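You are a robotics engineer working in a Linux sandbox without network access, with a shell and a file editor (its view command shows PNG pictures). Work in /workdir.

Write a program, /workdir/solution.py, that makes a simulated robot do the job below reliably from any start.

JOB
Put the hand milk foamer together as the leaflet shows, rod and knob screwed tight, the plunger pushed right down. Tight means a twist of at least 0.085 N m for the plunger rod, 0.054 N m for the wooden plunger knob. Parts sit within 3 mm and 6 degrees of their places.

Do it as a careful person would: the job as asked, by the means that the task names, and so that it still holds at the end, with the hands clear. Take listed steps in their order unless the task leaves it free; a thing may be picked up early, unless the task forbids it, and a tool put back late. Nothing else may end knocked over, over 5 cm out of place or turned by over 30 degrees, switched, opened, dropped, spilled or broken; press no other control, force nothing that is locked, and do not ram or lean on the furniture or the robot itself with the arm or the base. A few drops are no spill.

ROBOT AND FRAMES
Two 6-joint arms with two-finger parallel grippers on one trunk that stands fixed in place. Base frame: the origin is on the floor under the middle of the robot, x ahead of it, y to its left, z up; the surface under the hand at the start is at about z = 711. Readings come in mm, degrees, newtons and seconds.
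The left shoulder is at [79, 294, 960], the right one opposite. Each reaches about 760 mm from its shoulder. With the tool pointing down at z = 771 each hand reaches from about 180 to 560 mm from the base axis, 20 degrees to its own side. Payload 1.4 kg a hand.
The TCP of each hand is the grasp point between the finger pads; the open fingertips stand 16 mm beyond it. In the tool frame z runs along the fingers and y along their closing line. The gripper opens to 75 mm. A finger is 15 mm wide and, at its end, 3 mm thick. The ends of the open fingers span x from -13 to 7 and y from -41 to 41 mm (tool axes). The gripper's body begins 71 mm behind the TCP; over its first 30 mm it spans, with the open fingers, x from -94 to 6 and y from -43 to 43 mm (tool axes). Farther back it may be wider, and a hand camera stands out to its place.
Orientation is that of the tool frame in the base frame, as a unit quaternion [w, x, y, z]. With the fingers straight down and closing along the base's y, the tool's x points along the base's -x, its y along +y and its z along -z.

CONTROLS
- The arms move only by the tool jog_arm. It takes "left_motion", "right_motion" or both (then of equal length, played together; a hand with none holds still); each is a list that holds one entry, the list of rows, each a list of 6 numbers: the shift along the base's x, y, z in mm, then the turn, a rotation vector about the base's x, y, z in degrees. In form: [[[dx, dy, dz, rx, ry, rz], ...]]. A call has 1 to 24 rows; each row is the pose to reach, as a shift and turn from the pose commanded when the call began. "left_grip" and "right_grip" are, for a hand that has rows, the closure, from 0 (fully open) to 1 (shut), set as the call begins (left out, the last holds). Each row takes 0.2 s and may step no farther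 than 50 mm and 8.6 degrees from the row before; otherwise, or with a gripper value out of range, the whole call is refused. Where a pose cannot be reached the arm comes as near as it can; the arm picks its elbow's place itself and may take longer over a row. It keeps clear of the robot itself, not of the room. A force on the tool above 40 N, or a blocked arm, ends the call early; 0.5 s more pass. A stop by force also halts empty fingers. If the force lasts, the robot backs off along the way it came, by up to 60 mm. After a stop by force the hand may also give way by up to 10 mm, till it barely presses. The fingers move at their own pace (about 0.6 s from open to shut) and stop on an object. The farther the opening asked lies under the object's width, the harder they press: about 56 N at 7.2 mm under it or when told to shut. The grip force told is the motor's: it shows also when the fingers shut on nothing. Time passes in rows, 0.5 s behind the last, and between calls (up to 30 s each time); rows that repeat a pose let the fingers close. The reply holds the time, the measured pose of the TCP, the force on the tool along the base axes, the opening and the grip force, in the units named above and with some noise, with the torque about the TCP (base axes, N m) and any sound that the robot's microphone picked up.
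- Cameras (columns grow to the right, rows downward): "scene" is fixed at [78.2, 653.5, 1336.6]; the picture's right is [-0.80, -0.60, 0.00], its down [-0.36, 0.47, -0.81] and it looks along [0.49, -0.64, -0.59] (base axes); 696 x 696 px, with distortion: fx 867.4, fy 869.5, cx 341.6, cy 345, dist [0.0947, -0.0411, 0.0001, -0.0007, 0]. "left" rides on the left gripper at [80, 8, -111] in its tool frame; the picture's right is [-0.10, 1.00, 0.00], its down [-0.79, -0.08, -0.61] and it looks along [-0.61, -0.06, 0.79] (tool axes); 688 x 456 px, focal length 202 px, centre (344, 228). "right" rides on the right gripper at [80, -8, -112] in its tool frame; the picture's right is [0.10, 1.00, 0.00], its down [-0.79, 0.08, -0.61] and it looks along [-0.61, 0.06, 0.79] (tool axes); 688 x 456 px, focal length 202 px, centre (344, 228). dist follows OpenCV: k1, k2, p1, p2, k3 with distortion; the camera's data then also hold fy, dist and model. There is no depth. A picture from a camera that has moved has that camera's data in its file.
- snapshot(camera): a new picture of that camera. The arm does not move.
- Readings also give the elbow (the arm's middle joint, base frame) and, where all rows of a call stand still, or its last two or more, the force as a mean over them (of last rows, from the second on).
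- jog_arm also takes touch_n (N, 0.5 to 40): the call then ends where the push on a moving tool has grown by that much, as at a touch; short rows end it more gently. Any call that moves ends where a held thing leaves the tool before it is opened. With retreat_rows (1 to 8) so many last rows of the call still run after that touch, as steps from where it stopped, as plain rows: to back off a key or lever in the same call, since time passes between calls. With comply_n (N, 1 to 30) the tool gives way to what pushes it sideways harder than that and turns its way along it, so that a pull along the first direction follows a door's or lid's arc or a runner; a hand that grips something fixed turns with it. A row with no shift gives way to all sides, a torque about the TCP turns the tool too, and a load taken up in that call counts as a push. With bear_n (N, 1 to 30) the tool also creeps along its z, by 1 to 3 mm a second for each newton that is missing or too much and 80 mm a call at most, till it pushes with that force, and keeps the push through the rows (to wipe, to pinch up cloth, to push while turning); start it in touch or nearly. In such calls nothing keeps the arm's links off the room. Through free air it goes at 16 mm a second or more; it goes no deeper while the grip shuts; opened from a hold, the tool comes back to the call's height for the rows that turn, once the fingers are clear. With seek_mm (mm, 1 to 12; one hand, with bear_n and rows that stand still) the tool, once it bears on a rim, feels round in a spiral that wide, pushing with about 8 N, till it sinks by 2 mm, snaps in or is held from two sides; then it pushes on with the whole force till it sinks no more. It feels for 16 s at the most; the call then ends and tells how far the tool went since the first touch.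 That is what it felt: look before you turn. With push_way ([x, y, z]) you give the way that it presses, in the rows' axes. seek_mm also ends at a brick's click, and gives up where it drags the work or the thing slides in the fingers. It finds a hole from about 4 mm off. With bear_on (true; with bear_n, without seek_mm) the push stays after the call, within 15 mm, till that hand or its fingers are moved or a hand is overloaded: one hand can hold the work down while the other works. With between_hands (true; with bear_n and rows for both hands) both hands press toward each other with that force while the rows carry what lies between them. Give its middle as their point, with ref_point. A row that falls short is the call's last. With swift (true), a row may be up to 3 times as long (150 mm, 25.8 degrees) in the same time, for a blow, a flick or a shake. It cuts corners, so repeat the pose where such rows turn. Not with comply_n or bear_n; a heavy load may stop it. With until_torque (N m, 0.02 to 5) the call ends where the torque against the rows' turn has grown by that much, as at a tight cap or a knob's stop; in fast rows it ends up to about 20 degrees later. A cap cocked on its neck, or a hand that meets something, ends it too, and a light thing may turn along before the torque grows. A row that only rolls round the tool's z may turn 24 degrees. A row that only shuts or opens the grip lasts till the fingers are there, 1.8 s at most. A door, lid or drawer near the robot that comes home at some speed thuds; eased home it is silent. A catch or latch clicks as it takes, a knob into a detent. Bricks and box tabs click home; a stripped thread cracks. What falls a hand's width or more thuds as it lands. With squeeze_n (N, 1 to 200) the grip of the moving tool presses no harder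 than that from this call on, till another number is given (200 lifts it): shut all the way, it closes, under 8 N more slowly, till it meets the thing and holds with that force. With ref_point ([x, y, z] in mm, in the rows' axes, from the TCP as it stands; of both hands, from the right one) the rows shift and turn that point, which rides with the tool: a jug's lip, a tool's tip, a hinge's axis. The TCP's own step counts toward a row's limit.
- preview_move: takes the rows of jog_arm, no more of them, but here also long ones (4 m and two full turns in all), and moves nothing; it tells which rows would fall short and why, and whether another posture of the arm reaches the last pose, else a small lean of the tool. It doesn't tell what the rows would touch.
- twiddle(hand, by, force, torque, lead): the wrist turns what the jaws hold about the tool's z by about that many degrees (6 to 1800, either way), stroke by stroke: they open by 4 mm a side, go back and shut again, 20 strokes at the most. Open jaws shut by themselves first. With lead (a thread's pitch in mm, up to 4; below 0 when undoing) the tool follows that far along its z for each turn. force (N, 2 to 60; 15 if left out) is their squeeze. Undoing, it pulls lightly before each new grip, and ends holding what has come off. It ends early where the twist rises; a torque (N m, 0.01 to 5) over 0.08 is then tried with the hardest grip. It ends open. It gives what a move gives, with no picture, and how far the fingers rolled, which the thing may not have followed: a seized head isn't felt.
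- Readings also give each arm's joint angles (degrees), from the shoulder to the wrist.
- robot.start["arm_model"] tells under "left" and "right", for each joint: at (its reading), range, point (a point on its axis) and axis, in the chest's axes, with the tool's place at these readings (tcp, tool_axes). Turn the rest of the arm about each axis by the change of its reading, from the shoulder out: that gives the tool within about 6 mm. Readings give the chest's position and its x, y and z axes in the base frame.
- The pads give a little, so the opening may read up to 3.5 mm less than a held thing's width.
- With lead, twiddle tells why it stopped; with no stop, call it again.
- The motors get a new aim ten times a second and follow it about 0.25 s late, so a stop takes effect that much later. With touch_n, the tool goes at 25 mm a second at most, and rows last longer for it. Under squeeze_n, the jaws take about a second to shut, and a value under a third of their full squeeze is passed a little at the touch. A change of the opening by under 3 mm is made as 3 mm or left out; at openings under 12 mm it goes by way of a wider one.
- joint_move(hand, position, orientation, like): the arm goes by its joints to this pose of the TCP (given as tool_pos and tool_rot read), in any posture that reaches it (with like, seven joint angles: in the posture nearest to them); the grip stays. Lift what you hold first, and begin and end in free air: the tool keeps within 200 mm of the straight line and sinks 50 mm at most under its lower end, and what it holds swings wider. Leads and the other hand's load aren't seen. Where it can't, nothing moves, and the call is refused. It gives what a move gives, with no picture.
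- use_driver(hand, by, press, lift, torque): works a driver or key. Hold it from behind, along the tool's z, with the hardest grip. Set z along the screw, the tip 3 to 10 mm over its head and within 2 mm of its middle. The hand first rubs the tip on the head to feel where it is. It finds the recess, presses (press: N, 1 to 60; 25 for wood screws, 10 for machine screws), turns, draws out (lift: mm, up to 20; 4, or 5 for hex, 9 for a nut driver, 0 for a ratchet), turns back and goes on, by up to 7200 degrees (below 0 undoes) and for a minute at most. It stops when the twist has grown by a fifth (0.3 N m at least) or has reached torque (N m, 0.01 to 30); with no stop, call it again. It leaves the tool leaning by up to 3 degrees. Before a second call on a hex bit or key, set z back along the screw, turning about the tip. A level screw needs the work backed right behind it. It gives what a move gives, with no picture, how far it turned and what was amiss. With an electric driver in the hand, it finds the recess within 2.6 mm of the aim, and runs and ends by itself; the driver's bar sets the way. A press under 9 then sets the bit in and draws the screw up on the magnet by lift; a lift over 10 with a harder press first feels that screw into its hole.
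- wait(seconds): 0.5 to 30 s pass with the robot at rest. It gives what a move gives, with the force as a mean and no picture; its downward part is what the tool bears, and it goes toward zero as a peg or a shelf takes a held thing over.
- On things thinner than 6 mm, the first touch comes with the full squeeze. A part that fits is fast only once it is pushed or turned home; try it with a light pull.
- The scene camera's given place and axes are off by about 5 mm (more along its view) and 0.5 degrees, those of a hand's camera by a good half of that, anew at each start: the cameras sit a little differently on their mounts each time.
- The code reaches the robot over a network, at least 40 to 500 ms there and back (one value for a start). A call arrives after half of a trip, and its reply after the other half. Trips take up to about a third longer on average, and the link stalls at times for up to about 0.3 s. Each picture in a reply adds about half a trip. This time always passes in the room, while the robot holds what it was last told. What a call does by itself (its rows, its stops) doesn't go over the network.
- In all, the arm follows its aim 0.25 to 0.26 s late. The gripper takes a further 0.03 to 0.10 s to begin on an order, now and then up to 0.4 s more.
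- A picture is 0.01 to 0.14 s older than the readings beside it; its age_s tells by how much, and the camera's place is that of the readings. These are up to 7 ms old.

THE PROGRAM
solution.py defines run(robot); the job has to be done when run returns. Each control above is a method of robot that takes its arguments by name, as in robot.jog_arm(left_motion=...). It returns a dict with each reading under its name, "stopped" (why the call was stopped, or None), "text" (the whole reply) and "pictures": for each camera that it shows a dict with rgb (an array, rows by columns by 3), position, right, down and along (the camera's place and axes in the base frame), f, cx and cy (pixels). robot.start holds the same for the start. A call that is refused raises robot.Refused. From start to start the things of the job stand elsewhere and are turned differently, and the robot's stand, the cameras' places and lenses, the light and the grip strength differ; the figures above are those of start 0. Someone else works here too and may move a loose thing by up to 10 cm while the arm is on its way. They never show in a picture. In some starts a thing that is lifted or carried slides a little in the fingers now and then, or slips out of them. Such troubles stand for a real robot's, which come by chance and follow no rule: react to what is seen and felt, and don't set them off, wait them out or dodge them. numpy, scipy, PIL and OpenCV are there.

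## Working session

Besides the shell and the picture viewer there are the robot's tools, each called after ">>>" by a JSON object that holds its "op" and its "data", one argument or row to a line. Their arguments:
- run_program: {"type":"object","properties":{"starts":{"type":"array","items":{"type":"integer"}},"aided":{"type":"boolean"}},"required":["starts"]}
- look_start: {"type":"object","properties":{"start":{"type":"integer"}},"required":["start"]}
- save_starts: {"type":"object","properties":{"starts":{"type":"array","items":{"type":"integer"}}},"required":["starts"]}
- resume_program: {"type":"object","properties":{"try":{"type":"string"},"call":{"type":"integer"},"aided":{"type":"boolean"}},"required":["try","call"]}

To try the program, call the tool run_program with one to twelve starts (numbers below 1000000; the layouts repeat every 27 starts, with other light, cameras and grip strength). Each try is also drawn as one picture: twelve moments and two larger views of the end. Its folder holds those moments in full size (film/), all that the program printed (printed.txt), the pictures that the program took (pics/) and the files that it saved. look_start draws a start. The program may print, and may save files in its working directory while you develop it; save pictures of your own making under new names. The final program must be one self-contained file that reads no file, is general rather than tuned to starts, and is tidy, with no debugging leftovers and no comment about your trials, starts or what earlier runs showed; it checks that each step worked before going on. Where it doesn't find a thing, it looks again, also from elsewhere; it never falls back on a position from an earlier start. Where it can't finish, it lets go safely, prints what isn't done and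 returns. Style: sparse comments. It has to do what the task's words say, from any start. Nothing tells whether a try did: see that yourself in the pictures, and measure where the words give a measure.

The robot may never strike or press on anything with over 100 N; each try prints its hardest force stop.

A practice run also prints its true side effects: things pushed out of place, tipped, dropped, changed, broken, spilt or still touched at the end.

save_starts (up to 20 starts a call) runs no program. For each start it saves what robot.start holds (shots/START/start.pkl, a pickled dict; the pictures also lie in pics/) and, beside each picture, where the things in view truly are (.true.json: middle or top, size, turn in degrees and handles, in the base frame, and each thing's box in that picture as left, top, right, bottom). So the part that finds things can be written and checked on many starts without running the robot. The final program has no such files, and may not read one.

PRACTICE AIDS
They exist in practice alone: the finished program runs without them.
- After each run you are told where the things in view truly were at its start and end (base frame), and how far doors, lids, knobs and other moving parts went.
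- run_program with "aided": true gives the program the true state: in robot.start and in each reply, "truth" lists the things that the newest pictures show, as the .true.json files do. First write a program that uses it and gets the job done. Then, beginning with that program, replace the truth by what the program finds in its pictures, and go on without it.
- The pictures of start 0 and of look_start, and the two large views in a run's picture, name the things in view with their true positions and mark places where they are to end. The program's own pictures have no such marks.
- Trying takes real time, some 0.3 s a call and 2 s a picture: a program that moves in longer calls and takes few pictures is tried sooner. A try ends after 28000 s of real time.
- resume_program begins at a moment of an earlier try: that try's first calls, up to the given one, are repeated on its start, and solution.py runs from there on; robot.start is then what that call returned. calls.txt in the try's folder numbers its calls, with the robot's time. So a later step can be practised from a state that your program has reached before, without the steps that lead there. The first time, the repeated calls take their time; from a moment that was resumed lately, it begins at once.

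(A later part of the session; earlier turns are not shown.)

```bash
cd /workdir; cat src/a_geometry.py src/b_vision.py
```

```text
"""Puts the hand milk foamer together, guided by the two hand cameras. Units: mm, degrees, newtons."""
import collections
import itertools

import cv2
import numpy as np

RAD = np.pi / 180
TABLE = 711.0
UP = np.array([0.0, 0.0, 1.0])


class Trouble(Exception):
    """A step did not work out."""


class Moved(Trouble):
    """A thing has turned up in another place."""


# ---------------------------------------------------------------- geometry

def norm(v, **kw):
    return np.linalg.norm(v, **kw)


def unit(v):
    return v / np.maximum(norm(v, axis=-1, keepdims=True), 1e-12)


def skew(v):
    return np.array([[0, -v[2], v[1]], [v[2], 0, -v[0]], [-v[1], v[0], 0]])


def rot(v):
    return cv2.Rodrigues(np.asarray(v, float) * RAD)[0]


def rotvec(R):
    v = np.array([R[2, 1] - R[1, 2], R[0, 2] - R[2, 0], R[1, 0] - R[0, 1]]) / 2
    s, c = norm(v), (np.trace(R) - 1) / 2
    if s < 1e-4 and c < 0:
        return cv2.Rodrigues(R)[0].ravel() / RAD
    return unit(v) * np.arctan2(s, c) / RAD


def swing(a, b):
    """The least rotation that takes the direction a to b."""
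    v = np.cross(a, b)
    return rot(unit(v) * np.arctan2(norm(v), a @ b) / RAD)


def frame(p=(0, 0, 0), R=None):
    T = np.eye(4)
    T[:3, 3] = p
    if R is not None:
        T[:3, :3] = R
    return T


def inverse(T):
    return frame(-T[:3, 3] @ T[:3, :3], T[:3, :3].T)


def carry(T, points):
    return np.asarray(points, float) @ T[:3, :3].T + T[:3, 3]


def carry_rows(T, rows):
    """Carries rows of point, direction and number."""
    return np.c_[carry(T, rows[:, :3]), rows[:, 3:6] @ T[:3, :3].T, rows[:, 6:]]


def box_points(xs, ys, zs):
    return np.stack(np.meshgrid(xs, ys, zs, indexing='ij'), -1).reshape(-1, 3).astype(float)


def shifted(T, d):
    return frame(T[:3, 3] + d, T[:3, :3])


def turned(T, R, about):
    return frame(about + R @ (T[:3, 3] - about), R @ T[:3, :3])


def attitude(yaw, pitch=0.0):
    """Fingers down, leaning by pitch toward the compass direction yaw; the camera is on the other side."""
    return rot([0, 0, yaw]) @ rot([0, -pitch, 0]) @ np.diag([-1.0, 1.0, -1.0])


def twist_map(R, origin, at):
    """From a small shift and turn about origin, in the axes R, to the shift at a point and the turn."""
    A = np.zeros((6, 6))
    A[:3, :3] = A[3:, 3:] = R
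    A[:3, 3:] = RAD * skew(origin - at) @ R
    return A


# ---------------------------------------------------------------- shapes

# Ranges of the logarithms of red over green, blue over green and green, with the picture's white as 1.
PAINTS = {
    'copper': ((0.24, -3, -3.2), (2, -0.22, 0.2)),
    'wood': ((0.1, -0.55, -2.6), (0.45, -0.1, -0.3)),
    'red': ((0.33, -0.36, -2.3), (2, 0.15, -0.4)),
    'blue': ((-2, 0.15, -1.9), (-0.15, 1.2, 0.2)),
    'green': ((-1.2, -3, -2.6), (-0.1, -0.3, 0.2)),
    'black': ((-0.25, -0.25, -5), (0.25, 0.25, -1.05)),
    'grey': ((-0.1, -0.12, -1.6), (0.1, 0.1, -0.3)),
    'glass': ((-0.3, 0.01, -1.2), (-0.01, 0.3, 0.4)),
}


class Lathe:
    """A round shape. Its profile (r, z) runs anticlockwise; a third entry marks a circle that shows as a crease.
    paint names the sides of the profile that have a colour."""

    def __init__(self, *profile, rings=(), clear=False, **paint):
        self.corner = np.array([p[:2] for p in profile], float)
        self.crease = np.array([len(p) > 2 for p in profile])
        self.side = np.roll(self.corner, -1, 0) - self.corner
        self.normal = unit(self.side[:, ::-1] * [1, -1])
        self.radius, self.height = self.corner.max(0)
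        self.rings, self.clear = rings, clear
        self.drums = [(max(r, r + dr), z, z + dz) for (r, z), (dr, dz) in zip(self.corner, self.side) if dz > 0.1]
        self.dots = np.array([dot for name, sides in paint.items() for i in sides
                              for dot in self.spread(i, list(PAINTS).index(name))]).reshape(-1, 7)

    def spread(self, i, number):
        """Rows of point, normal and the given number, all over one side."""
        count, (out, up) = 1 + int(norm(self.side[i]) / 14), self.normal[i]
        for r, z in self.corner[i] + np.outer((np.arange(count) + 0.5) / count, self.side[i]):
            for az in np.linspace(0, 2 * np.pi, int(np.clip(r, 8, 16)), endpoint=False):
                yield r * np.cos(az), r * np.sin(az), z, out * np.cos(az), out * np.sin(az), up, number

    def patches(self, eye):
        dots = self.dots[np.sum(self.dots[:, 3:6] * unit(eye - self.dots[:, :3]), 1) > 0.3]
        return dots[~self.hides(dots[:, :3], eye)]

    def distance(self, X):
        r = np.hypot(X[:, 0], X[:, 1])
        best = np.inf
        for radius, low, high in self.drums:
            a, b = r - radius, np.maximum(low - X[:, 2], X[:, 2] - high)
            best = np.minimum(best, np.hypot(np.maximum(a, 0), np.maximum(b, 0)) + np.minimum(np.maximum(a, b), 0))
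        return best

    def skin(self):
        az = np.arange(14) * 2 * np.pi / 14
        return [np.array([[r * np.cos(a), r * np.sin(a), z] for a in az
                          for z in np.linspace(low, high, 2 + int((high - low) / 15))]) for r, low, high in self.drums]

    def hides(self, X, eye):
        real = (self.corner[:, 0] > 0) | (self.side[:, 0] != 0)
        a, e, d = self.corner[real], self.side[real], eye - X
        least = 0.6 / norm(d, axis=1, keepdims=True)
        A, B, C = (np.sum(p[:, :2] * q[:, :2], 1, keepdims=True) for p, q in ((d, d), (d, X), (X, X)))
        flat = np.abs(e[:, 1]) < 1e-6
        with np.errstate(all='ignore'):
            t = (a[:, 1] - X[:, 2:]) / d[:, 2:]
            r = np.sqrt(A * t * t + 2 * B * t + C) - a[:, 0]
            hit = flat & (t > least) & (t < 1) & (r * (r - e[:, 0]) < 0)
            slope = e[:, 0] / e[:, 1]
            r0, r1 = a[:, 0] + slope * (X[:, 2:] - a[:, 1]), slope * d[:, 2:]
            qa, qb, qc = A - r1 * r1, B - r0 * r1, C - r0 * r0
            for sign in (1, -1):
                t = (sign * np.sqrt(qb * qb - qa * qc) - qb) / qa
                z = X[:, 2:] + t * d[:, 2:] - a[:, 1]
                hit |= ~flat & (t > least) & (t < 1) & (z * (z - e[:, 1]) < 0)
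        return hit.any(1)

    def outline(self, eye, step):
        """Rows of point, tangent and contour number for the edges seen from eye; thin dark lines count below 0."""
        far, toward = np.hypot(eye[0], eye[1]), np.arctan2(eye[1], eye[0])

        def circle(r, z, number):
            az = np.linspace(0, 2 * np.pi, max(10, int(2 * np.pi * r / step)), endpoint=False)
            c, s, o = np.cos(az), np.sin(az), 0 * az
            return np.c_[r * c, r * s, o + z, -s, c, o, o + number], far * np.cos(az - toward) - r

        rows = []
        for i, ((r, z), e, n) in enumerate(zip(self.corner, self.side, self.normal)):
            if r > 0:
                points, ahead = circle(r, z, i)
                before, after = (m[0] * ahead + m[1] * (eye[2] - z) > 0 for m in (self.normal[i - 1], n))
                convex = self.side[i - 1, 0] * e[1] > self.side[i - 1, 1] * e[0]
                rows.append(points[(before != after) & convex | before & after & self.crease[i]])
            count = int(norm(e) / step)
            if n[0] > 1e-3 and count and abs(r * n[0] - n[1] * (eye[2] - z)) < n[0] * far:
                half = np.arccos((r * n[0] - n[1] * (eye[2] - z)) / (n[0] * far))
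                p = [r, z] + (np.arange(count)[:, None] + 0.5) / count * e
                for az in (toward + half, toward - half):
                    lift = np.array([[np.cos(az), np.sin(az), 0], [0, 0, 1]])
                    rows.append(np.c_[p @ lift, np.tile(unit(e) @ lift, (count, 1)), np.full(count, i + 0.5)])
        rows = np.vstack(rows)
        rows = rows[~self.hides(rows[:, :3], eye)]
        return np.vstack([rows] + [circle(r, z, -1 - i)[0] for i, (r, z) in enumerate(self.rings)])


class Block:
    """A box that is only kept clear of."""

    def __init__(self, low, high):
        self.low, self.high = np.array(low, float), np.array(high, float)

    def distance(self, X):
        d = np.maximum(self.low - X, X - self.high)
        return norm(np.maximum(d, 0), axis=1) + np.minimum(d.max(1), 0)


DISC = (3.25, 0), (26, 0), (26, 5), (22, 5), (21.99, 4, 1), (7.01, 4, 1), (7, 5), (3.25, 5, 1)
SHAPES = {
    'holder': Lathe((0, 0), (33.75, 0), (33.75, 40), (31.7, 40, 1), (31.7, 5), (0, 5), copper=(1, 3)),
    'handle': Lathe((0, 22), (8.3, 22), (8.3, 95), (0, 95), wood=(1,)),
    'lid': Lathe((3.3, 0), (26, 0), (26, 7.7), (30.3, 7.7), (30.3, 10.7), (11, 14.8), (11, 26), (3.3, 26, 1),
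                 copper=(4, 5, 6)),
    'stand': Lathe((0, 0), (22.7, 0), (22.7, 22), (8, 22), (8, 6), (0, 6), black=(1, 2)),
    'rod': Lathe((0, 0), (7, 0), (7, 27.5), (3.1, 30.7), (3.1, 123.3), (2.45, 123.31), (2.45, 133), (0, 133)),
    'red disc': Lathe(*DISC, red=(1, 2), grey=(4,)),
    'black disc': Lathe(*DISC, black=(1, 2), grey=(4,)),
    'spacer': Lathe((3.3, 0), (8.9, 0), (8.9, 10), (3.3, 10, 1), blue=(1, 2)),
    'knob': Lathe((0, 0), (7.65, 0), (13.35, 9.1), (13.35, 17.8), (9.8, 22.7), (0, 25), wood=(2, 3, 4)),
    'plate': Lathe((0, 0), (26, 0), (26, 8.7, 1), (3, 8.7), (3, 37), (0, 37), grey=(1, 2)),
    'beaker': Lathe((0, 0), (30, 0), (30, 115, 1), (0, 115), rings=((30, 50.2), (30, 65.3)), clear=True, glass=(1,)),
}
HANDLE_OUT = 60.0


# ---------------------------------------------------------------- what is known, and how well

class Belief:
    """One Kalman filter over the errors of both arms and the poses of all things."""

    def __init__(self):
        self.x, self.P = np.zeros(0), np.zeros((0, 0))

    def add(self, sd):
        slot = slice(len(self.x), len(self.x) + len(sd))
        self.x, self.P = np.pad(self.x, (0, len(sd))), np.pad(self.P, (0, len(sd)))
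        self.P[slot, slot] = np.diag(np.square(sd))
        return slot

    def fade(self, slot, keep, sd):
        keep = np.broadcast_to(keep, len(sd))
        self.x[slot] *= keep
        self.P[slot] *= keep[:, None]
        self.P[:, slot] *= keep
        self.P[slot, slot] += np.diag(np.square(sd))

    def update(self, J, H, g, narrow=True):
        """Takes in the cost (e H e) / 2 - g e of e = J dx."""
        PJ = self.P @ J.T
        gain = PJ @ np.linalg.inv(np.eye(len(J)) + H @ J @ PJ)
        self.x += gain @ g
        if narrow:
            self.P -= gain @ H @ PJ.T
            self.P = (self.P + self.P.T) / 2


class Body:
    """A thing whose pose is kept relative to its parent: the room (None), a hand or another thing."""

    def __init__(self, belief, name, shape=None):
        self.belief, self.name, self.shape = belief, name, shape
        self.slot = belief.add(np.zeros(6))
        self.parent, self.rest, self.known = None, np.eye(4), False
        self.play, self.match, self.score, self.repeats = np.zeros(6), None, None, 0

    def local(self):
        x = self.belief.x[self.slot]
        return frame(self.rest[:3, 3] + x[:3], rot(x[3:]) @ self.rest[:3, :3])

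    def pose(self):
        return self.parent.pose() @ self.local() if self.parent else self.local()

    def point(self, height=0.0):
        return carry(self.pose(), height * UP)

    def own_map(self, at):
        return twist_map(self.parent.pose()[:3, :3] if self.parent else np.eye(3), self.point(), at)

    def jacobian(self, at):
        J = self.parent.jacobian(at) if self.parent else np.zeros((6, len(self.belief.x)))
        J[:, self.slot] += self.own_map(at)
        return J

    def rides_on(self, other):
        return self is other or self.parent is other or isinstance(self.parent, Body) and self.parent.rides_on(other)

    def root(self):
        return self.parent.root() if isinstance(self.parent, Body) else self

    def put(self, parent, T, sd):
        self.parent, self.rest, self.known, self.play = parent, T, True, np.array(sd, float)
        self.belief.fade(self.slot, 0.0, sd)

    def hand_to(self, parent):
        T, at = self.pose(), self.point()
        J = self.jacobian(at) - (parent.jacobian(at) if parent else 0)
        self.parent, self.rest = parent, inverse(parent.pose()) @ T if parent else T
        self.belief.x[self.slot] = 0
        J = np.linalg.solve(self.own_map(at), J)
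        self.belief.P[self.slot] = J @ self.belief.P
        self.belief.P[:, self.slot] = self.belief.P @ J.T

    def loosen(self, sd, pivot=(0, 0, 0)):
        """Adds doubt, in the parent's axes, about a point of the thing."""
        A = twist_map(np.eye(3), carry(self.local(), pivot), self.local()[:3, 3])
        self.belief.P[self.slot, self.slot] += A @ np.diag(np.square(sd)) @ A.T
        self.repeats = 0

    def jolt(self, amount):
        """It has been touched: it may have shifted on the table, and within the play of each seat under it."""
        if isinstance(self.parent, Body):
            self.belief.fade(self.slot, 0.8, 0.6 * self.play)
            self.parent.jolt(amount)
        else:
            self.loosen([amount, amount, 0, 0, 0, amount])

    def seen_from(self, other):
        return carry(inverse(other.pose()), self.point())

    def tie(self, other, play):
        """Takes in that it lies on the axis of another thing."""
        at = self.point()
        miss = other.point(self.seen_from(other)[2]) - at
        self.belief.update((self.jacobian(at) - other.jacobian(at))[:2], np.eye(2) / play ** 2, miss[:2] / play ** 2)

    def move(self, M):
        """Corrects the pose by the motion M of the room."""
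        T = M @ self.pose()
        self.rest = inverse(self.parent.pose()) @ T if self.parent else T
        self.belief.x[self.slot] = 0

    def settle(self, z, sd):
        """It now stands upright at the height z, near where it was."""
        self.hand_to(None)
        self.rest = frame([*self.rest[:2, 3], z], swing(self.rest[:3, 2], UP) @ self.rest[:3, :3])
        self.belief.fade(self.slot, np.array([1, 1, 0, 0, 0, 1.0]), [sd, sd, 0.1, 0.1, 0.1, sd])

    def doubt(self, other, height=0.0):
        """The covariance of the shift and turn relative to another thing or hand."""
        J = self.jacobian(self.point(height)) - other.jacobian(self.point(height))
        return J @ self.belief.P @ J.T


# ---------------------------------------------------------------- pictures

FULL = 60
FINGER_INNER = np.array([[-5.88, 0, 13.5], [-10.59, 0, 8.5], [-18.94, 0, -1.5], [-28.35, 0, -16.5], [-38.11, 0, -31.5],
                         [-48.91, 0, -46.5]])
FINGER_OUTER = np.array([[6.5, 2.9, 12.5], [6.5, 4.54, 3.5], [6.5, 7.18, -11.5], [6.5, 13.33, -26.5],
                         [6.5, 19.66, -41.5], [6.5, 23.69, -51.5]])
FINGER_HULL = np.vstack([FINGER_INNER, FINGER_OUTER,
                         [[-6, 0, 15], [6.5, 0, 15], [6.5, 3, 15], [6.5, 0, -62], [6.5, 26, -58], [-60, 0, -58]]])
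PALM_HULL = box_points((-94, -2), (-44, 44), (-61, -88))
MOTOR_HULL = box_points((-44, -14), (-27, 27), (-90, -200))


def both_fingers(points, width):
    one = points + [0, width / 2, 0]
    return one, one * [1, -1, 1]


def finger_outline(width):
    rows = []
    for number, chain in enumerate(both_fingers(FINGER_INNER, width) + both_fingers(FINGER_OUTER, width)):
        for a, b in zip(chain, chain[1:]):
            rows += [[*(a + t * (b - a)), *unit(b - a), number] for t in (np.arange(6) + 0.5) / 6]
    return np.array(rows)


def sample(image, u):
    u = u.astype(np.float32)
    values = cv2.remap(image, u[..., 0], u[..., 1], cv2.INTER_CUBIC, borderMode=cv2.BORDER_REPLICATE)
    return values.reshape(*u.shape[:2], -1)


def directed(look):
    """Eight maps, up to FULL, of how much more like an edge each pixel looks in one direction than across it."""
    maps = [np.int8(FULL * look(float(np.cos(az)), float(np.sin(az)))) for az in np.arange(8) * np.pi / 8]
    return [np.int8(one - np.float32(0.8) * maps[i - 4]) for i, one in enumerate(maps)]


def edge_maps(image, cap):
    gx, gy = (cv2.Sobel(image, -1, i, 1 - i, scale=0.125).reshape(image.shape) for i in (1, 0))
    xx, xy, yy = (np.einsum('ijk,ijk->ij', a, b) for a, b in ((gx, gx), (gx, gy), (gy, gy)))
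    return directed(lambda c, s: 1 - cap * cap / (c * c * xx + 2 * c * s * xy + s * s * yy + cap * cap))


def line_maps(grey, cap):
    """The like for thin dark lines, which count double."""
    def look(c, s):
        sides = [cv2.warpAffine(grey, np.c_[np.eye(2), [d * c, d * s]], grey.shape[::-1]) for d in (-2, 2)]
        dip = np.maximum(cv2.GaussianBlur(np.minimum(*sides) - grey, (0, 0), 0.7), 0)
        return 2 * dip * dip / (dip * dip + cap * cap)

    return directed(look)


class Picture:
    def __init__(self, shot):
        self.rgb = shot['rgb']
        self.f, self.centre = shot['f'], np.array([shot['cx'], shot['cy']]) - 0.5
        self.size = np.array(self.rgb.shape[1::-1])
        level = np.percentile(self.rgb[::4, ::4], 85)
        tone = np.float32(170 * ((self.rgb.astype(np.float32) + 4) / level) ** 0.7)
        self.grey = np.clip(tone.mean(2), 0, 255).astype(np.uint8)
        self.soft = cv2.GaussianBlur(tone, (0, 0), 0.6)
        self.tint = 7 * cv2.GaussianBlur(tone[..., 2] - tone[..., 0], (0, 0), 1.0)[..., None]
        self.noise = 0.6 + 0.33 * np.median(np.abs(cv2.Laplacian(tone[:200, :, 1], -1)))
        self.maps, self.camera = {}, None
        self.free = np.ones(self.rgb.shape[:2], np.uint8)

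    def edges(self, clear, blur):
        """Eight maps of edges; for glass, of the edges of its tint, and eight more of the lines printed on it."""
        if (clear, blur) not in self.maps:
            if blur:
                maps = [np.int8(cv2.GaussianBlur(np.int16(m), (0, 0), blur)) for m in self.edges(clear, 0)]
            elif clear:
                maps = edge_maps(self.tint, 8) + line_maps(self.soft.mean(2), 1.2 * self.noise)
            else:
                maps = edge_maps(self.soft, 8)
            self.maps[clear, blur] = np.array(maps)
        return self.maps[clear, blur]

    def paint(self, name):
        """How well each pixel has that colour, up to FULL."""
        if name not in self.maps:
            rgb = cv2.GaussianBlur(self.rgb.astype(np.float32), (0, 0), 0.6) + 3
            pixels = rgb[::3, ::3].reshape(-1, 3)
            pale = pixels[np.argsort(pixels.min(1))[int(0.8 * len(pixels)):int(0.95 * len(pixels))]]
            red, green, blue = cv2.split(np.log(rgb / np.median(pale, 0)))
            colour = np.array([red - green, blue - green, green])
            for key, limits in PAINTS.items():
                low, high = np.float32(limits)[..., None, None]
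                inside = np.minimum(colour - low, high - colour) / np.float32([0.06, 0.06, 0.4])[:, None, None]
                self.maps[key] = np.uint8(FULL * np.clip(0.5 + inside.min(0), 0, 1))
        return self.maps[name]

    def project(self, X):
        return X[..., :2] / np.maximum(X[..., 2:], 1.0) * self.f + self.centre

    def at(self, image, u, *index):
        col, row = (np.clip(u[..., i] + 0.5, 0, self.size[i] - 1).astype(int) for i in (0, 1))
        return image[(*index, row, col)]

    def shows(self, X):
        return (X[..., 2] > 20) & (self.at(self.free, self.project(X)) > 0)

    def without(self, hulls):
        """The mask of free pixels, less the convex hulls of some point sets."""
        free = self.free.copy()
        for hull in hulls:
            u = np.clip(self.project(hull), -2000, 2000)
            cv2.fillConvexPoly(free, cv2.convexHull(np.int32(np.round(u))), 0)
        return cv2.erode(free, np.ones((3, 3)), borderValue=0)

    def mask_hand(self, mount, width):
        hulls = both_fingers(FINGER_HULL, width) + (PALM_HULL, MOTOR_HULL)
        self.free = cv2.erode(self.without(carry(inverse(mount), hull) for hull in hulls), np.ones((3, 3)))

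    def rate(self, edges, dots, shifts, free):
        """How well edges and coloured dots fit at each shift, and the share in view.
        An edge's number is 1 on glass and 2 for a line printed on glass."""
        def gather(rows, image, *index):
            u = self.project(np.float32(rows[:, :3]) + np.float32(shifts)[:, None])
            shown = self.at(free, u)
            return np.sum(shown * self.at(image, u, *index), 1) / FULL, shown.sum(1)

        along = self.project(edges[:, :3] + 0.01 * edges[:, 3:6]) - self.project(edges[:, :3])
        turn = np.round(np.arctan2(along[:, 0], -along[:, 1]) / np.pi * 8).astype(int) % 8
        total, count = np.zeros(len(shifts)), np.zeros(len(shifts))
        for kind in np.unique(edges[:, 6]):
            pick = edges[:, 6] == kind
            value, shown = gather(edges[pick], self.edges(bool(kind), 0.8), turn[pick] + 8 * (kind == 2))
            total, count = total + value, count + shown
        score, paints = np.maximum(total, 0) / np.maximum(count, 0.4 * len(edges) + 1), np.unique(dots[:, 6])
        for number in paints:
            name = list(PAINTS)[int(number)]
            value, shown = gather(dots[dots[:, 6] == number], self.paint(name))
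            floor = 0.15 * (name == 'glass')
            score *= (floor + (1 - floor) * (value + 1) / (shown + 2)) ** (1 / len(paints))
        return score, count / max(len(edges), 1)

    def find_edges(self, u, n, contour, reach, clear):
        """The offset along n to the likeliest edge or thin line near each point, and its strength over the noise."""
        s = np.arange(-reach - 2, reach + 2.01, 0.5)
        along, line = n[:, ::-1] * [-1, 1], contour < 0
        apart = np.sum(np.square(u[:, None] - u), 2)
        pool = np.exp(-apart / (40 if clear else 10)) * (contour[:, None] == contour) * (n @ n.T > 0.7)
        pool /= pool.sum(1, keepdims=True)

        def strips(image):
            values = sum(sample(image, (u + k * along)[:, None] + s[:, None] * n[:, None]) for k in (-0.6, 0.6)) / 2
            return np.tensordot(pool, values, 1)

        strip = strips(self.tint if clear else self.soft)
        g = norm(strip[:, 4:-2] - strip[:, 2:-4], axis=2)
        if line.any():
            grey = strips(self.soft)[line].mean(2)
            dip = np.minimum(grey[:, :-6], grey[:, 6:]) * 0.5 + (grey[:, :-6] + grey[:, 6:]) * 0.25 - grey[:, 3:-3]
            g[line] = 4 * np.maximum(dip, 0)
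        g /= self.noise
        s = s[3:-3]
        peak = (g[:, 1:-1] >= g[:, :-2]) & (g[:, 1:-1] > g[:, 2:])
        score = peak * g[:, 1:-1] ** 0.7 * np.exp(-0.5 * (s[1:-1] / (0.6 * reach)) ** 2)
        j, i = score.argmax(1) + 1, np.arange(len(u))
        a, b, c = g[i, j - 1], g[i, j], g[i, j + 1]
        found = score.max(1) > 0
        return (s[j] + 0.25 * (a - c) / np.minimum(a - 2 * b + c, -1e-6)) * found, b * found

    def match(self, rows, middle, S, clear=False, floor=0.12):
        """Fits edges (camera frame) whose shift and turn about middle have the covariance S.

        Gives the best shift and turn, the cost (H, g) that the picture puts on them, and the share of edges found."""
        X, T, contour = rows[:, :3], rows[:, 3:6], rows[:, 6]
        line = contour < 0
        slack = np.where(clear & ~line, 2.0, 1.0)

        def view(e):
            R = rot(e[3:])
            Y = (X - middle) @ R.T + middle + e[:3]
            u = self.project(Y)
            n = unit(self.project(Y + 0.01 * T @ R.T) - u)[:, ::-1] * [-1, 1]
            d = self.f / Y[:, 2:] * np.c_[n, -np.sum(n * Y[:, :2], 1) / Y[:, 2]]
            return u, n, np.c_[d, RAD * np.cross(Y - middle - e[:3], d)]

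        e, spread = np.zeros(6), S
        u, n, A = view(e)
        turn = np.round(np.arctan2(n[:, 1], n[:, 0]) / np.pi * 8).astype(int) % 8 + 8 * line
        few = np.arange(0, len(X), 1 + len(X) // 140)
        for _ in range(3):
            values, vectors = np.linalg.eigh(spread)
            root = vectors * np.sqrt(np.maximum(values, 0))
            values, vectors = np.linalg.eigh(root.T @ A.T @ A @ root / len(A))
            pixels, ways = np.sqrt(np.maximum(values, 1e-9)), root @ vectors
            if pixels[-1] < 0.45 or len(few) < 10:
                break
            step = next(s for s in 0.7 * 1.2 ** np.arange(40) if np.prod(2 * (3.2 * pixels // s) + 1) < 9000)
            grid = np.array(list(itertools.product(*(np.arange(-(3.2 * p // step), 3.2 * p // step + 1) * step / p
                                                     for p in pixels))))
            grid = grid[norm(grid, axis=1) < 3.6]
            E = e + grid @ ways.T
            Y = X[few] + E[:, None, :3] + RAD * np.cross(E[:, None, 3:], X[few] - middle)
            score = self.at(self.edges(clear, 0 if step < 1 else int(min(step + 0.5, 4))), self.project(Y), turn[few])
            score = score.mean(1)
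            e = E[np.argmax(score - 0.006 * score.max() * np.sum(grid ** 2, 1))]
            if step < 1:
                break
            spread = ways * np.minimum(1, 0.6 * step / pixels) ** 2 @ ways.T
        for reach in (2.5, 2.0, 1.5, 1.5):
            u, n, A = view(e)
            off, strength = self.find_edges(u, n, contour, reach, clear)
            sd = slack * np.hypot(0.45, 4 / (strength + 1e-3))
            w = (strength > 2) / (1 + (off / (0.3 * reach * slack)) ** 2) ** 2 / sd ** 2
            outward = np.sign(np.sum(n * (u - u.mean(0)), 1)) * ~line
            B = np.c_[A, n, outward]
            H, g = B.T @ (w[:, None] * B), B.T @ (w * (off + A @ e))
            K = H[:6, 6:] @ np.linalg.inv(H[6:, 6:] + np.diag(1 / np.square([floor, floor, 0.6 if clear else 0.2])))
            H, g = H[:6, :6] - K @ H[6:, :6], g[:6] - K @ g[6:]
            e = S @ np.linalg.solve(np.eye(6) + H @ S, g)
        u, n, _ = view(e)
        off, strength = self.find_edges(u, n, contour, 2.0, clear)
        return e, H, g, np.mean((np.abs(off) < 0.75 * slack) & (strength > 3))

    def room_turn(self, R, S):
        """The turn that lines the camera's axes R up with the room's straight edges, and its covariance."""
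        lines = cv2.createLineSegmentDetector(cv2.LSD_REFINE_STD, 0.8).detect(self.grey)[0]
        lines = np.zeros((0, 4)) if lines is None else lines.reshape(-1, 4)
        middle, half = (lines[:, :2] + lines[:, 2:]) / 2, (lines[:, 2:] - lines[:, :2]) / 2
        keep = (norm(half, axis=1) > 11) & (self.at(self.free, middle) > 0)
        middle, half = (middle[keep] - self.centre) / self.f, half[keep]
        length = 2 * norm(half, axis=1)

        def miss(turn):
            axes = (rot(turn) @ R)[None]
            d = unit(axes[..., :2] - middle[:, None] * axes[..., 2:])
            return half[:, None, 0] * d[..., 1] - half[:, None, 1] * d[..., 0]

        spans = [np.arange(-n, n + 1) * 1.5 for n in np.minimum(3 * np.sqrt(np.diag(S)), 10) // 1.5]
        turn = np.array(max(itertools.product(*spans), key=lambda t: length @ np.exp(
            -0.5 * (np.abs(miss(t)).min(1) / (length / 2) / RAD) ** 2)))
        for slack in (1.2, 0.8, 0.5, 0.3, 0.2, 0.2):
            r = miss(turn)
            pick = np.arange(len(r)), np.abs(r).argmin(1)
            J = np.stack([(miss(turn + 0.01 * d) - r)[pick] / 0.01 for d in np.eye(3)], 1)
            sd = np.hypot(0.1 + 0.5 / np.sqrt(length), slack * RAD * length / 4)
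            w = 1 / sd ** 2 / (1 + (r[pick] / sd / 2) ** 2) ** 2
            H = J.T @ (w[:, None] * J) + np.eye(3) / 25
            turn = turn - np.linalg.solve(H, J.T @ (w * r[pick]))
        return turn, 4 * np.linalg.inv(H) + 0.12 ** 2 * np.eye(3)
```

```bash
cd /workdir; cat src/c_arm.py
```

```text
# ---------------------------------------------------------------- the arms

LINKS = np.array([[20, 0, 0], [0, 0, 264], [245, 0, 60], [74, 0, 0], [0, 0, 0], [166.3, 0, -44]], float)
FLANGE = np.array([[0, 0, 1], [0, 1, 0], [-1, 0, 0]], float)
LOWEST = np.array([-140, -80, 30, -85, 5, -116])
HIGHEST = np.array([165, 114, 170, 85, 175, 116])
FRICTION = np.array([0.23, 0.9, 0.32, 0.18, 0.3, 0.25])
COARSENESS = np.array([0.8, 0.1, 0.8, 0.1, 0.1, 0.04])
STIFFNESS = np.array([80, 80, 80, 10, 10, 10]) * RAD
OFFSET_DOUBT = np.array([0.5, 0.5, 0.5, 3.5, 2.5, 2.5])
SAG = np.array([0, 0.04, 0.02, 0.4, 0.7, 0])
PLAY = np.array([0.1, 0, 0, 0.04, 0.05, 0])
PLAY_DOUBT = np.array([0.05, 0, 0, 0.04, 0.04, 0])
BORNE = np.triu(np.ones((6, 5)), -1) * [1.2, 0.9, 0.4, 0.35, 0.6] * 9.81e-3
DAMPING = 0.01
STRAIGHT = 13.8
FULL_WIDTH = 75.0
WANDER = np.array([0.05, 0.04, 0.04, 0.07, 0.06, 0.1, 0.35, 0.35, 0.35])


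class Arm:
    """One arm: its nominal kinematics, the errors on top of them as learnt from pictures, and plain moves."""

    def __init__(self, robot, belief, side):
        self.robot, self.belief, self.side = robot, belief, side
        self.sign = s = 1 if side == 'left' else -1
        self.shoulder = np.round(robot.start['chest position']) + [60, 300 * s, 0]
        self.axes = np.array([[0, 0, -s], [0, 1, 0], [0, 1, 0], [0, 1, 0], [0, 0, s], [-s, 0, 0]], float)
        along = unit(np.array([-0.609, -0.0597 * s, 0.7909]))
        right = unit(np.array([-0.0975 * s, 0.9952, 0]))
        right = unit(right - along * (right @ along))
        self.told_mount = frame([80, 7.8 * s, -110.9], np.c_[right, np.cross(along, right), along])
        self.mount = self.told_mount
        self.joint_slot = belief.add(np.c_[OFFSET_DOUBT, [0.12] * 6, [0.12] * 6, 0.3 * SAG, PLAY_DOUBT].ravel())
        self.base_slot = belief.add([30, 30, 30, 0.2, 0.2, 0.4, 1.5, 1.5, 1.5])
        self.tool_slot = belief.add([0.8, 0.4, 1.0, 0.2, 0.2, 0.2])
        belief.x[self.joint_slot] = np.c_[np.zeros((6, 3)), SAG, PLAY].ravel()
        belief.x[self.base_slot][3:6] = 0.2 * s, -0.45, 0
        belief.x[self.tool_slot][3:] = 0.07, -0.19, 0
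        self.wander_slot = belief.add(WANDER)
        self.q, self.lag, self.width, self.torque = None, 0.0, FULL_WIDTH, np.zeros(3)
        self.lead = np.array([-FRICTION, FRICTION])
        self.read(robot.start)
        self.aim = self.nominal(self.q)
        belief.update(self.jacobian(self.aim[:3, 3])[:3], np.eye(3) / 5 ** 2, np.zeros(3))

    def chain(self, q):
        p, R, points, axes = self.shoulder, np.eye(3), [], []
        for axis, link, angle in zip(self.axes, LINKS, q - [0, 0, 90, 0, 90, 0]):
            points.append(p)
            axes.append(R @ axis)
            R = R @ rot(axis * angle)
            p = p + R @ link
        return frame(p, R @ FLANGE), np.array(points), np.array(axes)

    def nominal(self, q):
        return self.chain(q)[0]

    def joints(self, T):
        """The readings for a nominal pose, or None."""
        R, s = T[:3, :3], self.sign
        wrist = T[:3, 3] - R @ [44, 0, 166.3] - self.shoulder
        az = np.arctan2(wrist[1], wrist[0]) / RAD
        Q = rot([0, 0, -az]) @ R
        pitch = (np.arctan2(-Q[2, 2], Q[0, 2]) / RAD + 90) % 360 - 90
        yaw = np.arcsin(np.clip(Q[1, 2], -1, 1)) / RAD
        M = (rot([0, pitch, 0]) @ rot([0, 0, yaw])).T @ Q
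        out = np.hypot(wrist[0], wrist[1]) - 20 - 74 * np.cos(pitch * RAD)
        up = wrist[2] + 74 * np.sin(pitch * RAD)
        upper, fore, span = 264.0, np.hypot(245, 60), np.hypot(out, up)
        if not upper - fore < span < upper + fore:
            return None
        q2 = 90 - (np.arctan2(up, out) + np.arccos((upper ** 2 + span ** 2 - fore ** 2) / (2 * upper * span))) / RAD
        q3 = 180 + (np.arctan2(60, 245) - np.arccos((upper ** 2 + fore ** 2 - span ** 2) / (2 * upper * fore))) / RAD
        return np.array([-s * az, q2, q3, pitch - q2 - q3 + 90, 90 + s * yaw, -s * np.arctan2(M[2, 1], M[1, 1]) / RAD])

    def error_terms(self, q):
        """What each joint's error depends on: its angle, load and play, and a seeming shift of the whole arm."""
        T, points, axes = self.chain(q)
        centres = np.vstack([(points[1:4] + points[2:5]) / 2, points[4] + np.outer([30, 90], T[:3, 2])])
        lever = BORNE @ centres - BORNE.sum(1)[:, None] * points
        load = lever[:, 0] * axes[:, 1] - lever[:, 1] * axes[:, 0]
        terms = np.c_[np.ones(6), np.sin(q * RAD), np.cos(q * RAD), load, np.r_[self.lag, np.tanh(load[1:] / 0.03)]]
        J = np.c_[np.cross(axes, T[:3, 3] - points) / 1000, axes]
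        return terms, J @ np.linalg.inv(J.T @ J + DAMPING ** 2 * np.eye(6))[:, :3] / 1000 / RAD

    def bend(self, q):
        """The part of the joints' errors that grows as the elbow straightens; it follows the posture only slowly."""
        return self.error_terms(q)[1] @ self.belief.x[self.base_slot][:3]

    def true_chain(self, q):
        x, (terms, give) = self.belief.x, self.error_terms(q)
        wander, base, tool = x[self.wander_slot], x[self.base_slot], x[self.tool_slot]
        q = q + np.sum(terms * x[self.joint_slot].reshape(terms.shape), 1) + wander[:6] + give @ base[:3]
        T, points, axes = self.chain(q)
        B = shifted(turned(np.eye(4), rot(base[3:6]), self.shoulder), base[6:] + wander[6:])
        return B @ T @ frame(tool[:3], rot(tool[3:])), carry(B, points), axes @ B[:3, :3].T

    def pose(self, q=None):
        return self.true_chain(self.q if q is None else q)[0]

    def camera(self):
        return self.pose() @ self.mount

    def jacobian(self, at):
        (T, points, axes), (terms, give) = self.true_chain(self.q), self.error_terms(self.q)
        each = np.c_[RAD * np.cross(axes, at - points), axes].T
        J = np.zeros((6, len(self.belief.x)))
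        J[:, self.joint_slot] = (each[:, :, None] * terms).reshape(6, -1)
        J[:, self.base_slot] = np.c_[each @ give, twist_map(np.eye(3), self.shoulder, at)[:, 3:], np.eye(6, 3)]
        J[:, self.tool_slot] = twist_map(T[:3, :3], T[:3, 3], at)
        J[:, self.wander_slot] = np.c_[each, np.eye(6, 3)]
        return J

    def solve(self, T, within=0.05):
        """The readings at which the tool truly has the pose T, or None."""
        guess = T @ inverse(self.pose()) @ self.nominal(self.q)
        if self.joints(guess) is None:
            guess = shifted(guess, 45 * unit(self.shoulder - T[:3, 3]))
        for _ in range(10):
            q = self.joints(guess)
            if q is None or np.any((q < LOWEST - 10) | (q > HIGHEST + 10)):
                return None
            error = inverse(self.pose(q)) @ T
            if norm(error[:3, 3]) + 3 * norm(rotvec(error[:3, :3])) < within:
                sound = np.all((q > LOWEST) & (q < HIGHEST)) and abs(self.bend(q)[2]) < 0.55 * (q[2] - STRAIGHT)
                return q if sound else None
            guess = guess @ error
        return None

    def moved_to(self, q):
        if self.q is not None:
            change = np.abs(q - self.q)
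            keep = np.exp(-np.r_[change[:6] / 25 + change.sum() / 300, [change.sum() / 150] * 3] - 0.002)
            self.belief.fade(self.wander_slot, keep, WANDER * np.sqrt(1 - keep ** 2))
            self.lag = float(np.clip(self.lag - (q - self.q)[0] / PLAY[0], -1, 1))
            self.belief.fade(self.wander_slot, 1.0, np.eye(9)[0] * min(0.06, 0.015 + 0.02 * change.sum()))
        self.q = q

    def read(self, reply):
        s = self.side
        q = np.delete(reply[s + '_joint angles'], 2)
        T, points, axes = self.chain(q)
        J = RAD * np.cross(axes, T[:3, 3] - points)
        self.moved_to(q + J @ np.linalg.solve(J.T @ J + 3 * np.eye(3), reply[s + '_tool_pos'] - T[:3, 3]))
        self.width = reply[s + '_gripper_width']
        self.torque = np.array(reply[s + '_torque'])

    def picture(self):
        picture = Picture(self.robot.snapshot(camera=self.side)['pictures'][self.side])
        picture.mask_hand(self.mount, self.width)
        return picture

    def send(self, aims, width=None, **options):
        """Commands a list of joint aims, one a row, in as many calls as it takes."""
        if width is not None:
            options[self.side + '_grip'] = float(np.clip(1 - width / FULL_WIDTH, 0, 1))
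        poses, last = [], self.aim
        for q in aims:
            T = self.nominal(q)
            shift, turn = T[:3, 3] - last[:3, 3], rotvec(T[:3, :3] @ last[:3, :3].T)
            count = int(max(norm(shift) / 45, norm(turn) / 8.2) / (3 if options.get('swift') else 1)) + 1
            poses += [frame(last[:3, 3] + shift * k / count, rot(turn * k / count) @ last[:3, :3])
                      for k in range(1, count + 1)]
            last = T
        while poses:
            size = 24
            while any(norm(rotvec(T[:3, :3] @ self.aim[:3, :3].T)) > 170 for T in poses[:size]):
                size -= 1
            part, poses = poses[:size], poses[size:]
            rows = [[*map(float, T[:3, 3] - self.aim[:3, 3]), *map(float, rotvec(T[:3, :3] @ self.aim[:3, :3].T))]
                    for T in part]
            reply = self.robot.jog_arm(**{self.side + '_motion': [rows]}, **options)
            self.read(reply)
            self.aim = part[-1]
            if reply['stopped']:
                self.aim = self.nominal(self.q)
                return reply
        return reply

    def leading(self, way):
        """How far each joint's aim has to lie ahead for it to move that way (-1 to 1) against its friction."""
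        return self.lead.mean(0) + way * (self.lead[1] - self.lead[0]) / 2

    def pressing(self, q, force):
        """How far the aims have to lie from the posture q for the tool to press straight down with that force."""
        if not force:
            return 0.0
        T, points, axes = self.true_chain(q)
        return -force * np.cross(axes, T[:3, 3] - points)[:, 2] / 1000 / STIFFNESS

    def follow(self, waypoints, step=30.0, turn=6.0, press=0.0, rest=True, **options):
        """Moves through joint waypoints and comes to rest."""
        path = [self.q]
        for q in waypoints:
            a, b = self.nominal(path[-1]), self.nominal(q)
            count = int(max(norm(b[:3, 3] - a[:3, 3]) / step, np.abs(q - path[-1]).max() / turn,
                            np.abs(self.bend(q) - self.bend(path[-1])).max() / 0.5)) + 1
            path += list(np.linspace(path[-1], q, count + 1)[1:])
        aims, way = [], np.zeros(6)
        for a, b in zip(path, path[1:]):
            way = np.clip(way + 25 * (b - a), -1, 1)
            aims.append(b + self.leading(way) + self.pressing(b, press))
        eased = aims[-1] + self.leading(0.3 * way) - self.leading(way)
        return self.send(aims + ([aims[-1]] * 3 + [eased] if rest else []), **options)

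    def lean(self, before, after, **options):
        """Changes the force with which the tool presses down, where it stands."""
        forces = np.linspace(before, after, 2 + int(abs(after - before) / 4))[1:]
        return self.send([self.q + self.leading(0) + self.pressing(self.q, f) for f in forces], **options)

    def nudge(self, change, learn=True, **options):
        """Moves the joints by a little, and learns their friction from where they stop."""
        start, way = self.q, np.sign(change) * (np.abs(change) > 0.02)
        aims = [start + change * t + self.leading(way * (1 if t else 0.8)) for t in (0, 0.4, 0.8, 1, 1, 1)]
        reply = self.send(aims + [start + change + self.leading(0.3 * way)], **options)
        for j in np.flatnonzero(way * learn):
            self.lead[int(way[j] > 0), j] += 0.35 * np.clip((start + change - self.q)[j], -0.3, 0.3)
        return reply

    def inch(self, at, shift, turn=(0, 0, 0), **options):
        """Shifts a point by a few millimetres, with the joints that do so most finely."""
        weight = np.array([1, 1, 0.5, 0.2, 0.2, 0])
        A, wanted = self.rates(at) * weight[:, None], np.r_[shift, turn] * weight
        change = np.linalg.solve(A.T @ A + np.diag(COARSENESS ** 2), A.T @ wanted)
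        change[[0, 2]] *= np.abs(change[[0, 2]]) > 0.2
        free, fixed = [1, 3, 4, 5], A[:, [0, 2]] @ change[[0, 2]]
        A = A[:, free]
        change[free] = np.linalg.solve(A.T @ A + np.diag(COARSENESS[free] ** 2), A.T @ (wanted - fixed))
        return self.nudge(change, **options)

    def rates(self, at):
        """The shift of a point and the turn for one degree of each joint, as columns."""
        _, points, axes = self.true_chain(self.q)
        return np.c_[RAD * np.cross(axes, at - points), axes].T

    def line(self, T, start=None, step=10.0):
        """Joint waypoints along the straight line to the true pose T, or None. It may begin just out of reach."""
        A = self.pose() if start is None else start
        shift, turn = T[:3, 3] - A[:3, 3], rotvec(T[:3, :3] @ A[:3, :3].T)
        count = int(max(norm(shift) / step, norm(turn) / 8)) + 1
        path = [self.solve(frame(A[:3, 3] + shift * k / count, rot(turn * k / count) @ A[:3, :3]))
                for k in range(1, count + 1)]
        while len(path) > max(1, count - 2) and path[0] is None:
            del path[0]
        return None if any(q is None for q in path) else path

    def slide(self, T, step=10.0, **options):
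        path = self.line(T, step=max(step, 4))
        if path is None:
            raise Trouble(f'the {self.side} arm cannot reach')
        return self.follow(path, step + 0.5, **options)

    def grip(self, width, **options):
        q = self.joints(self.aim)
        return self.send([q], width, **options)
```

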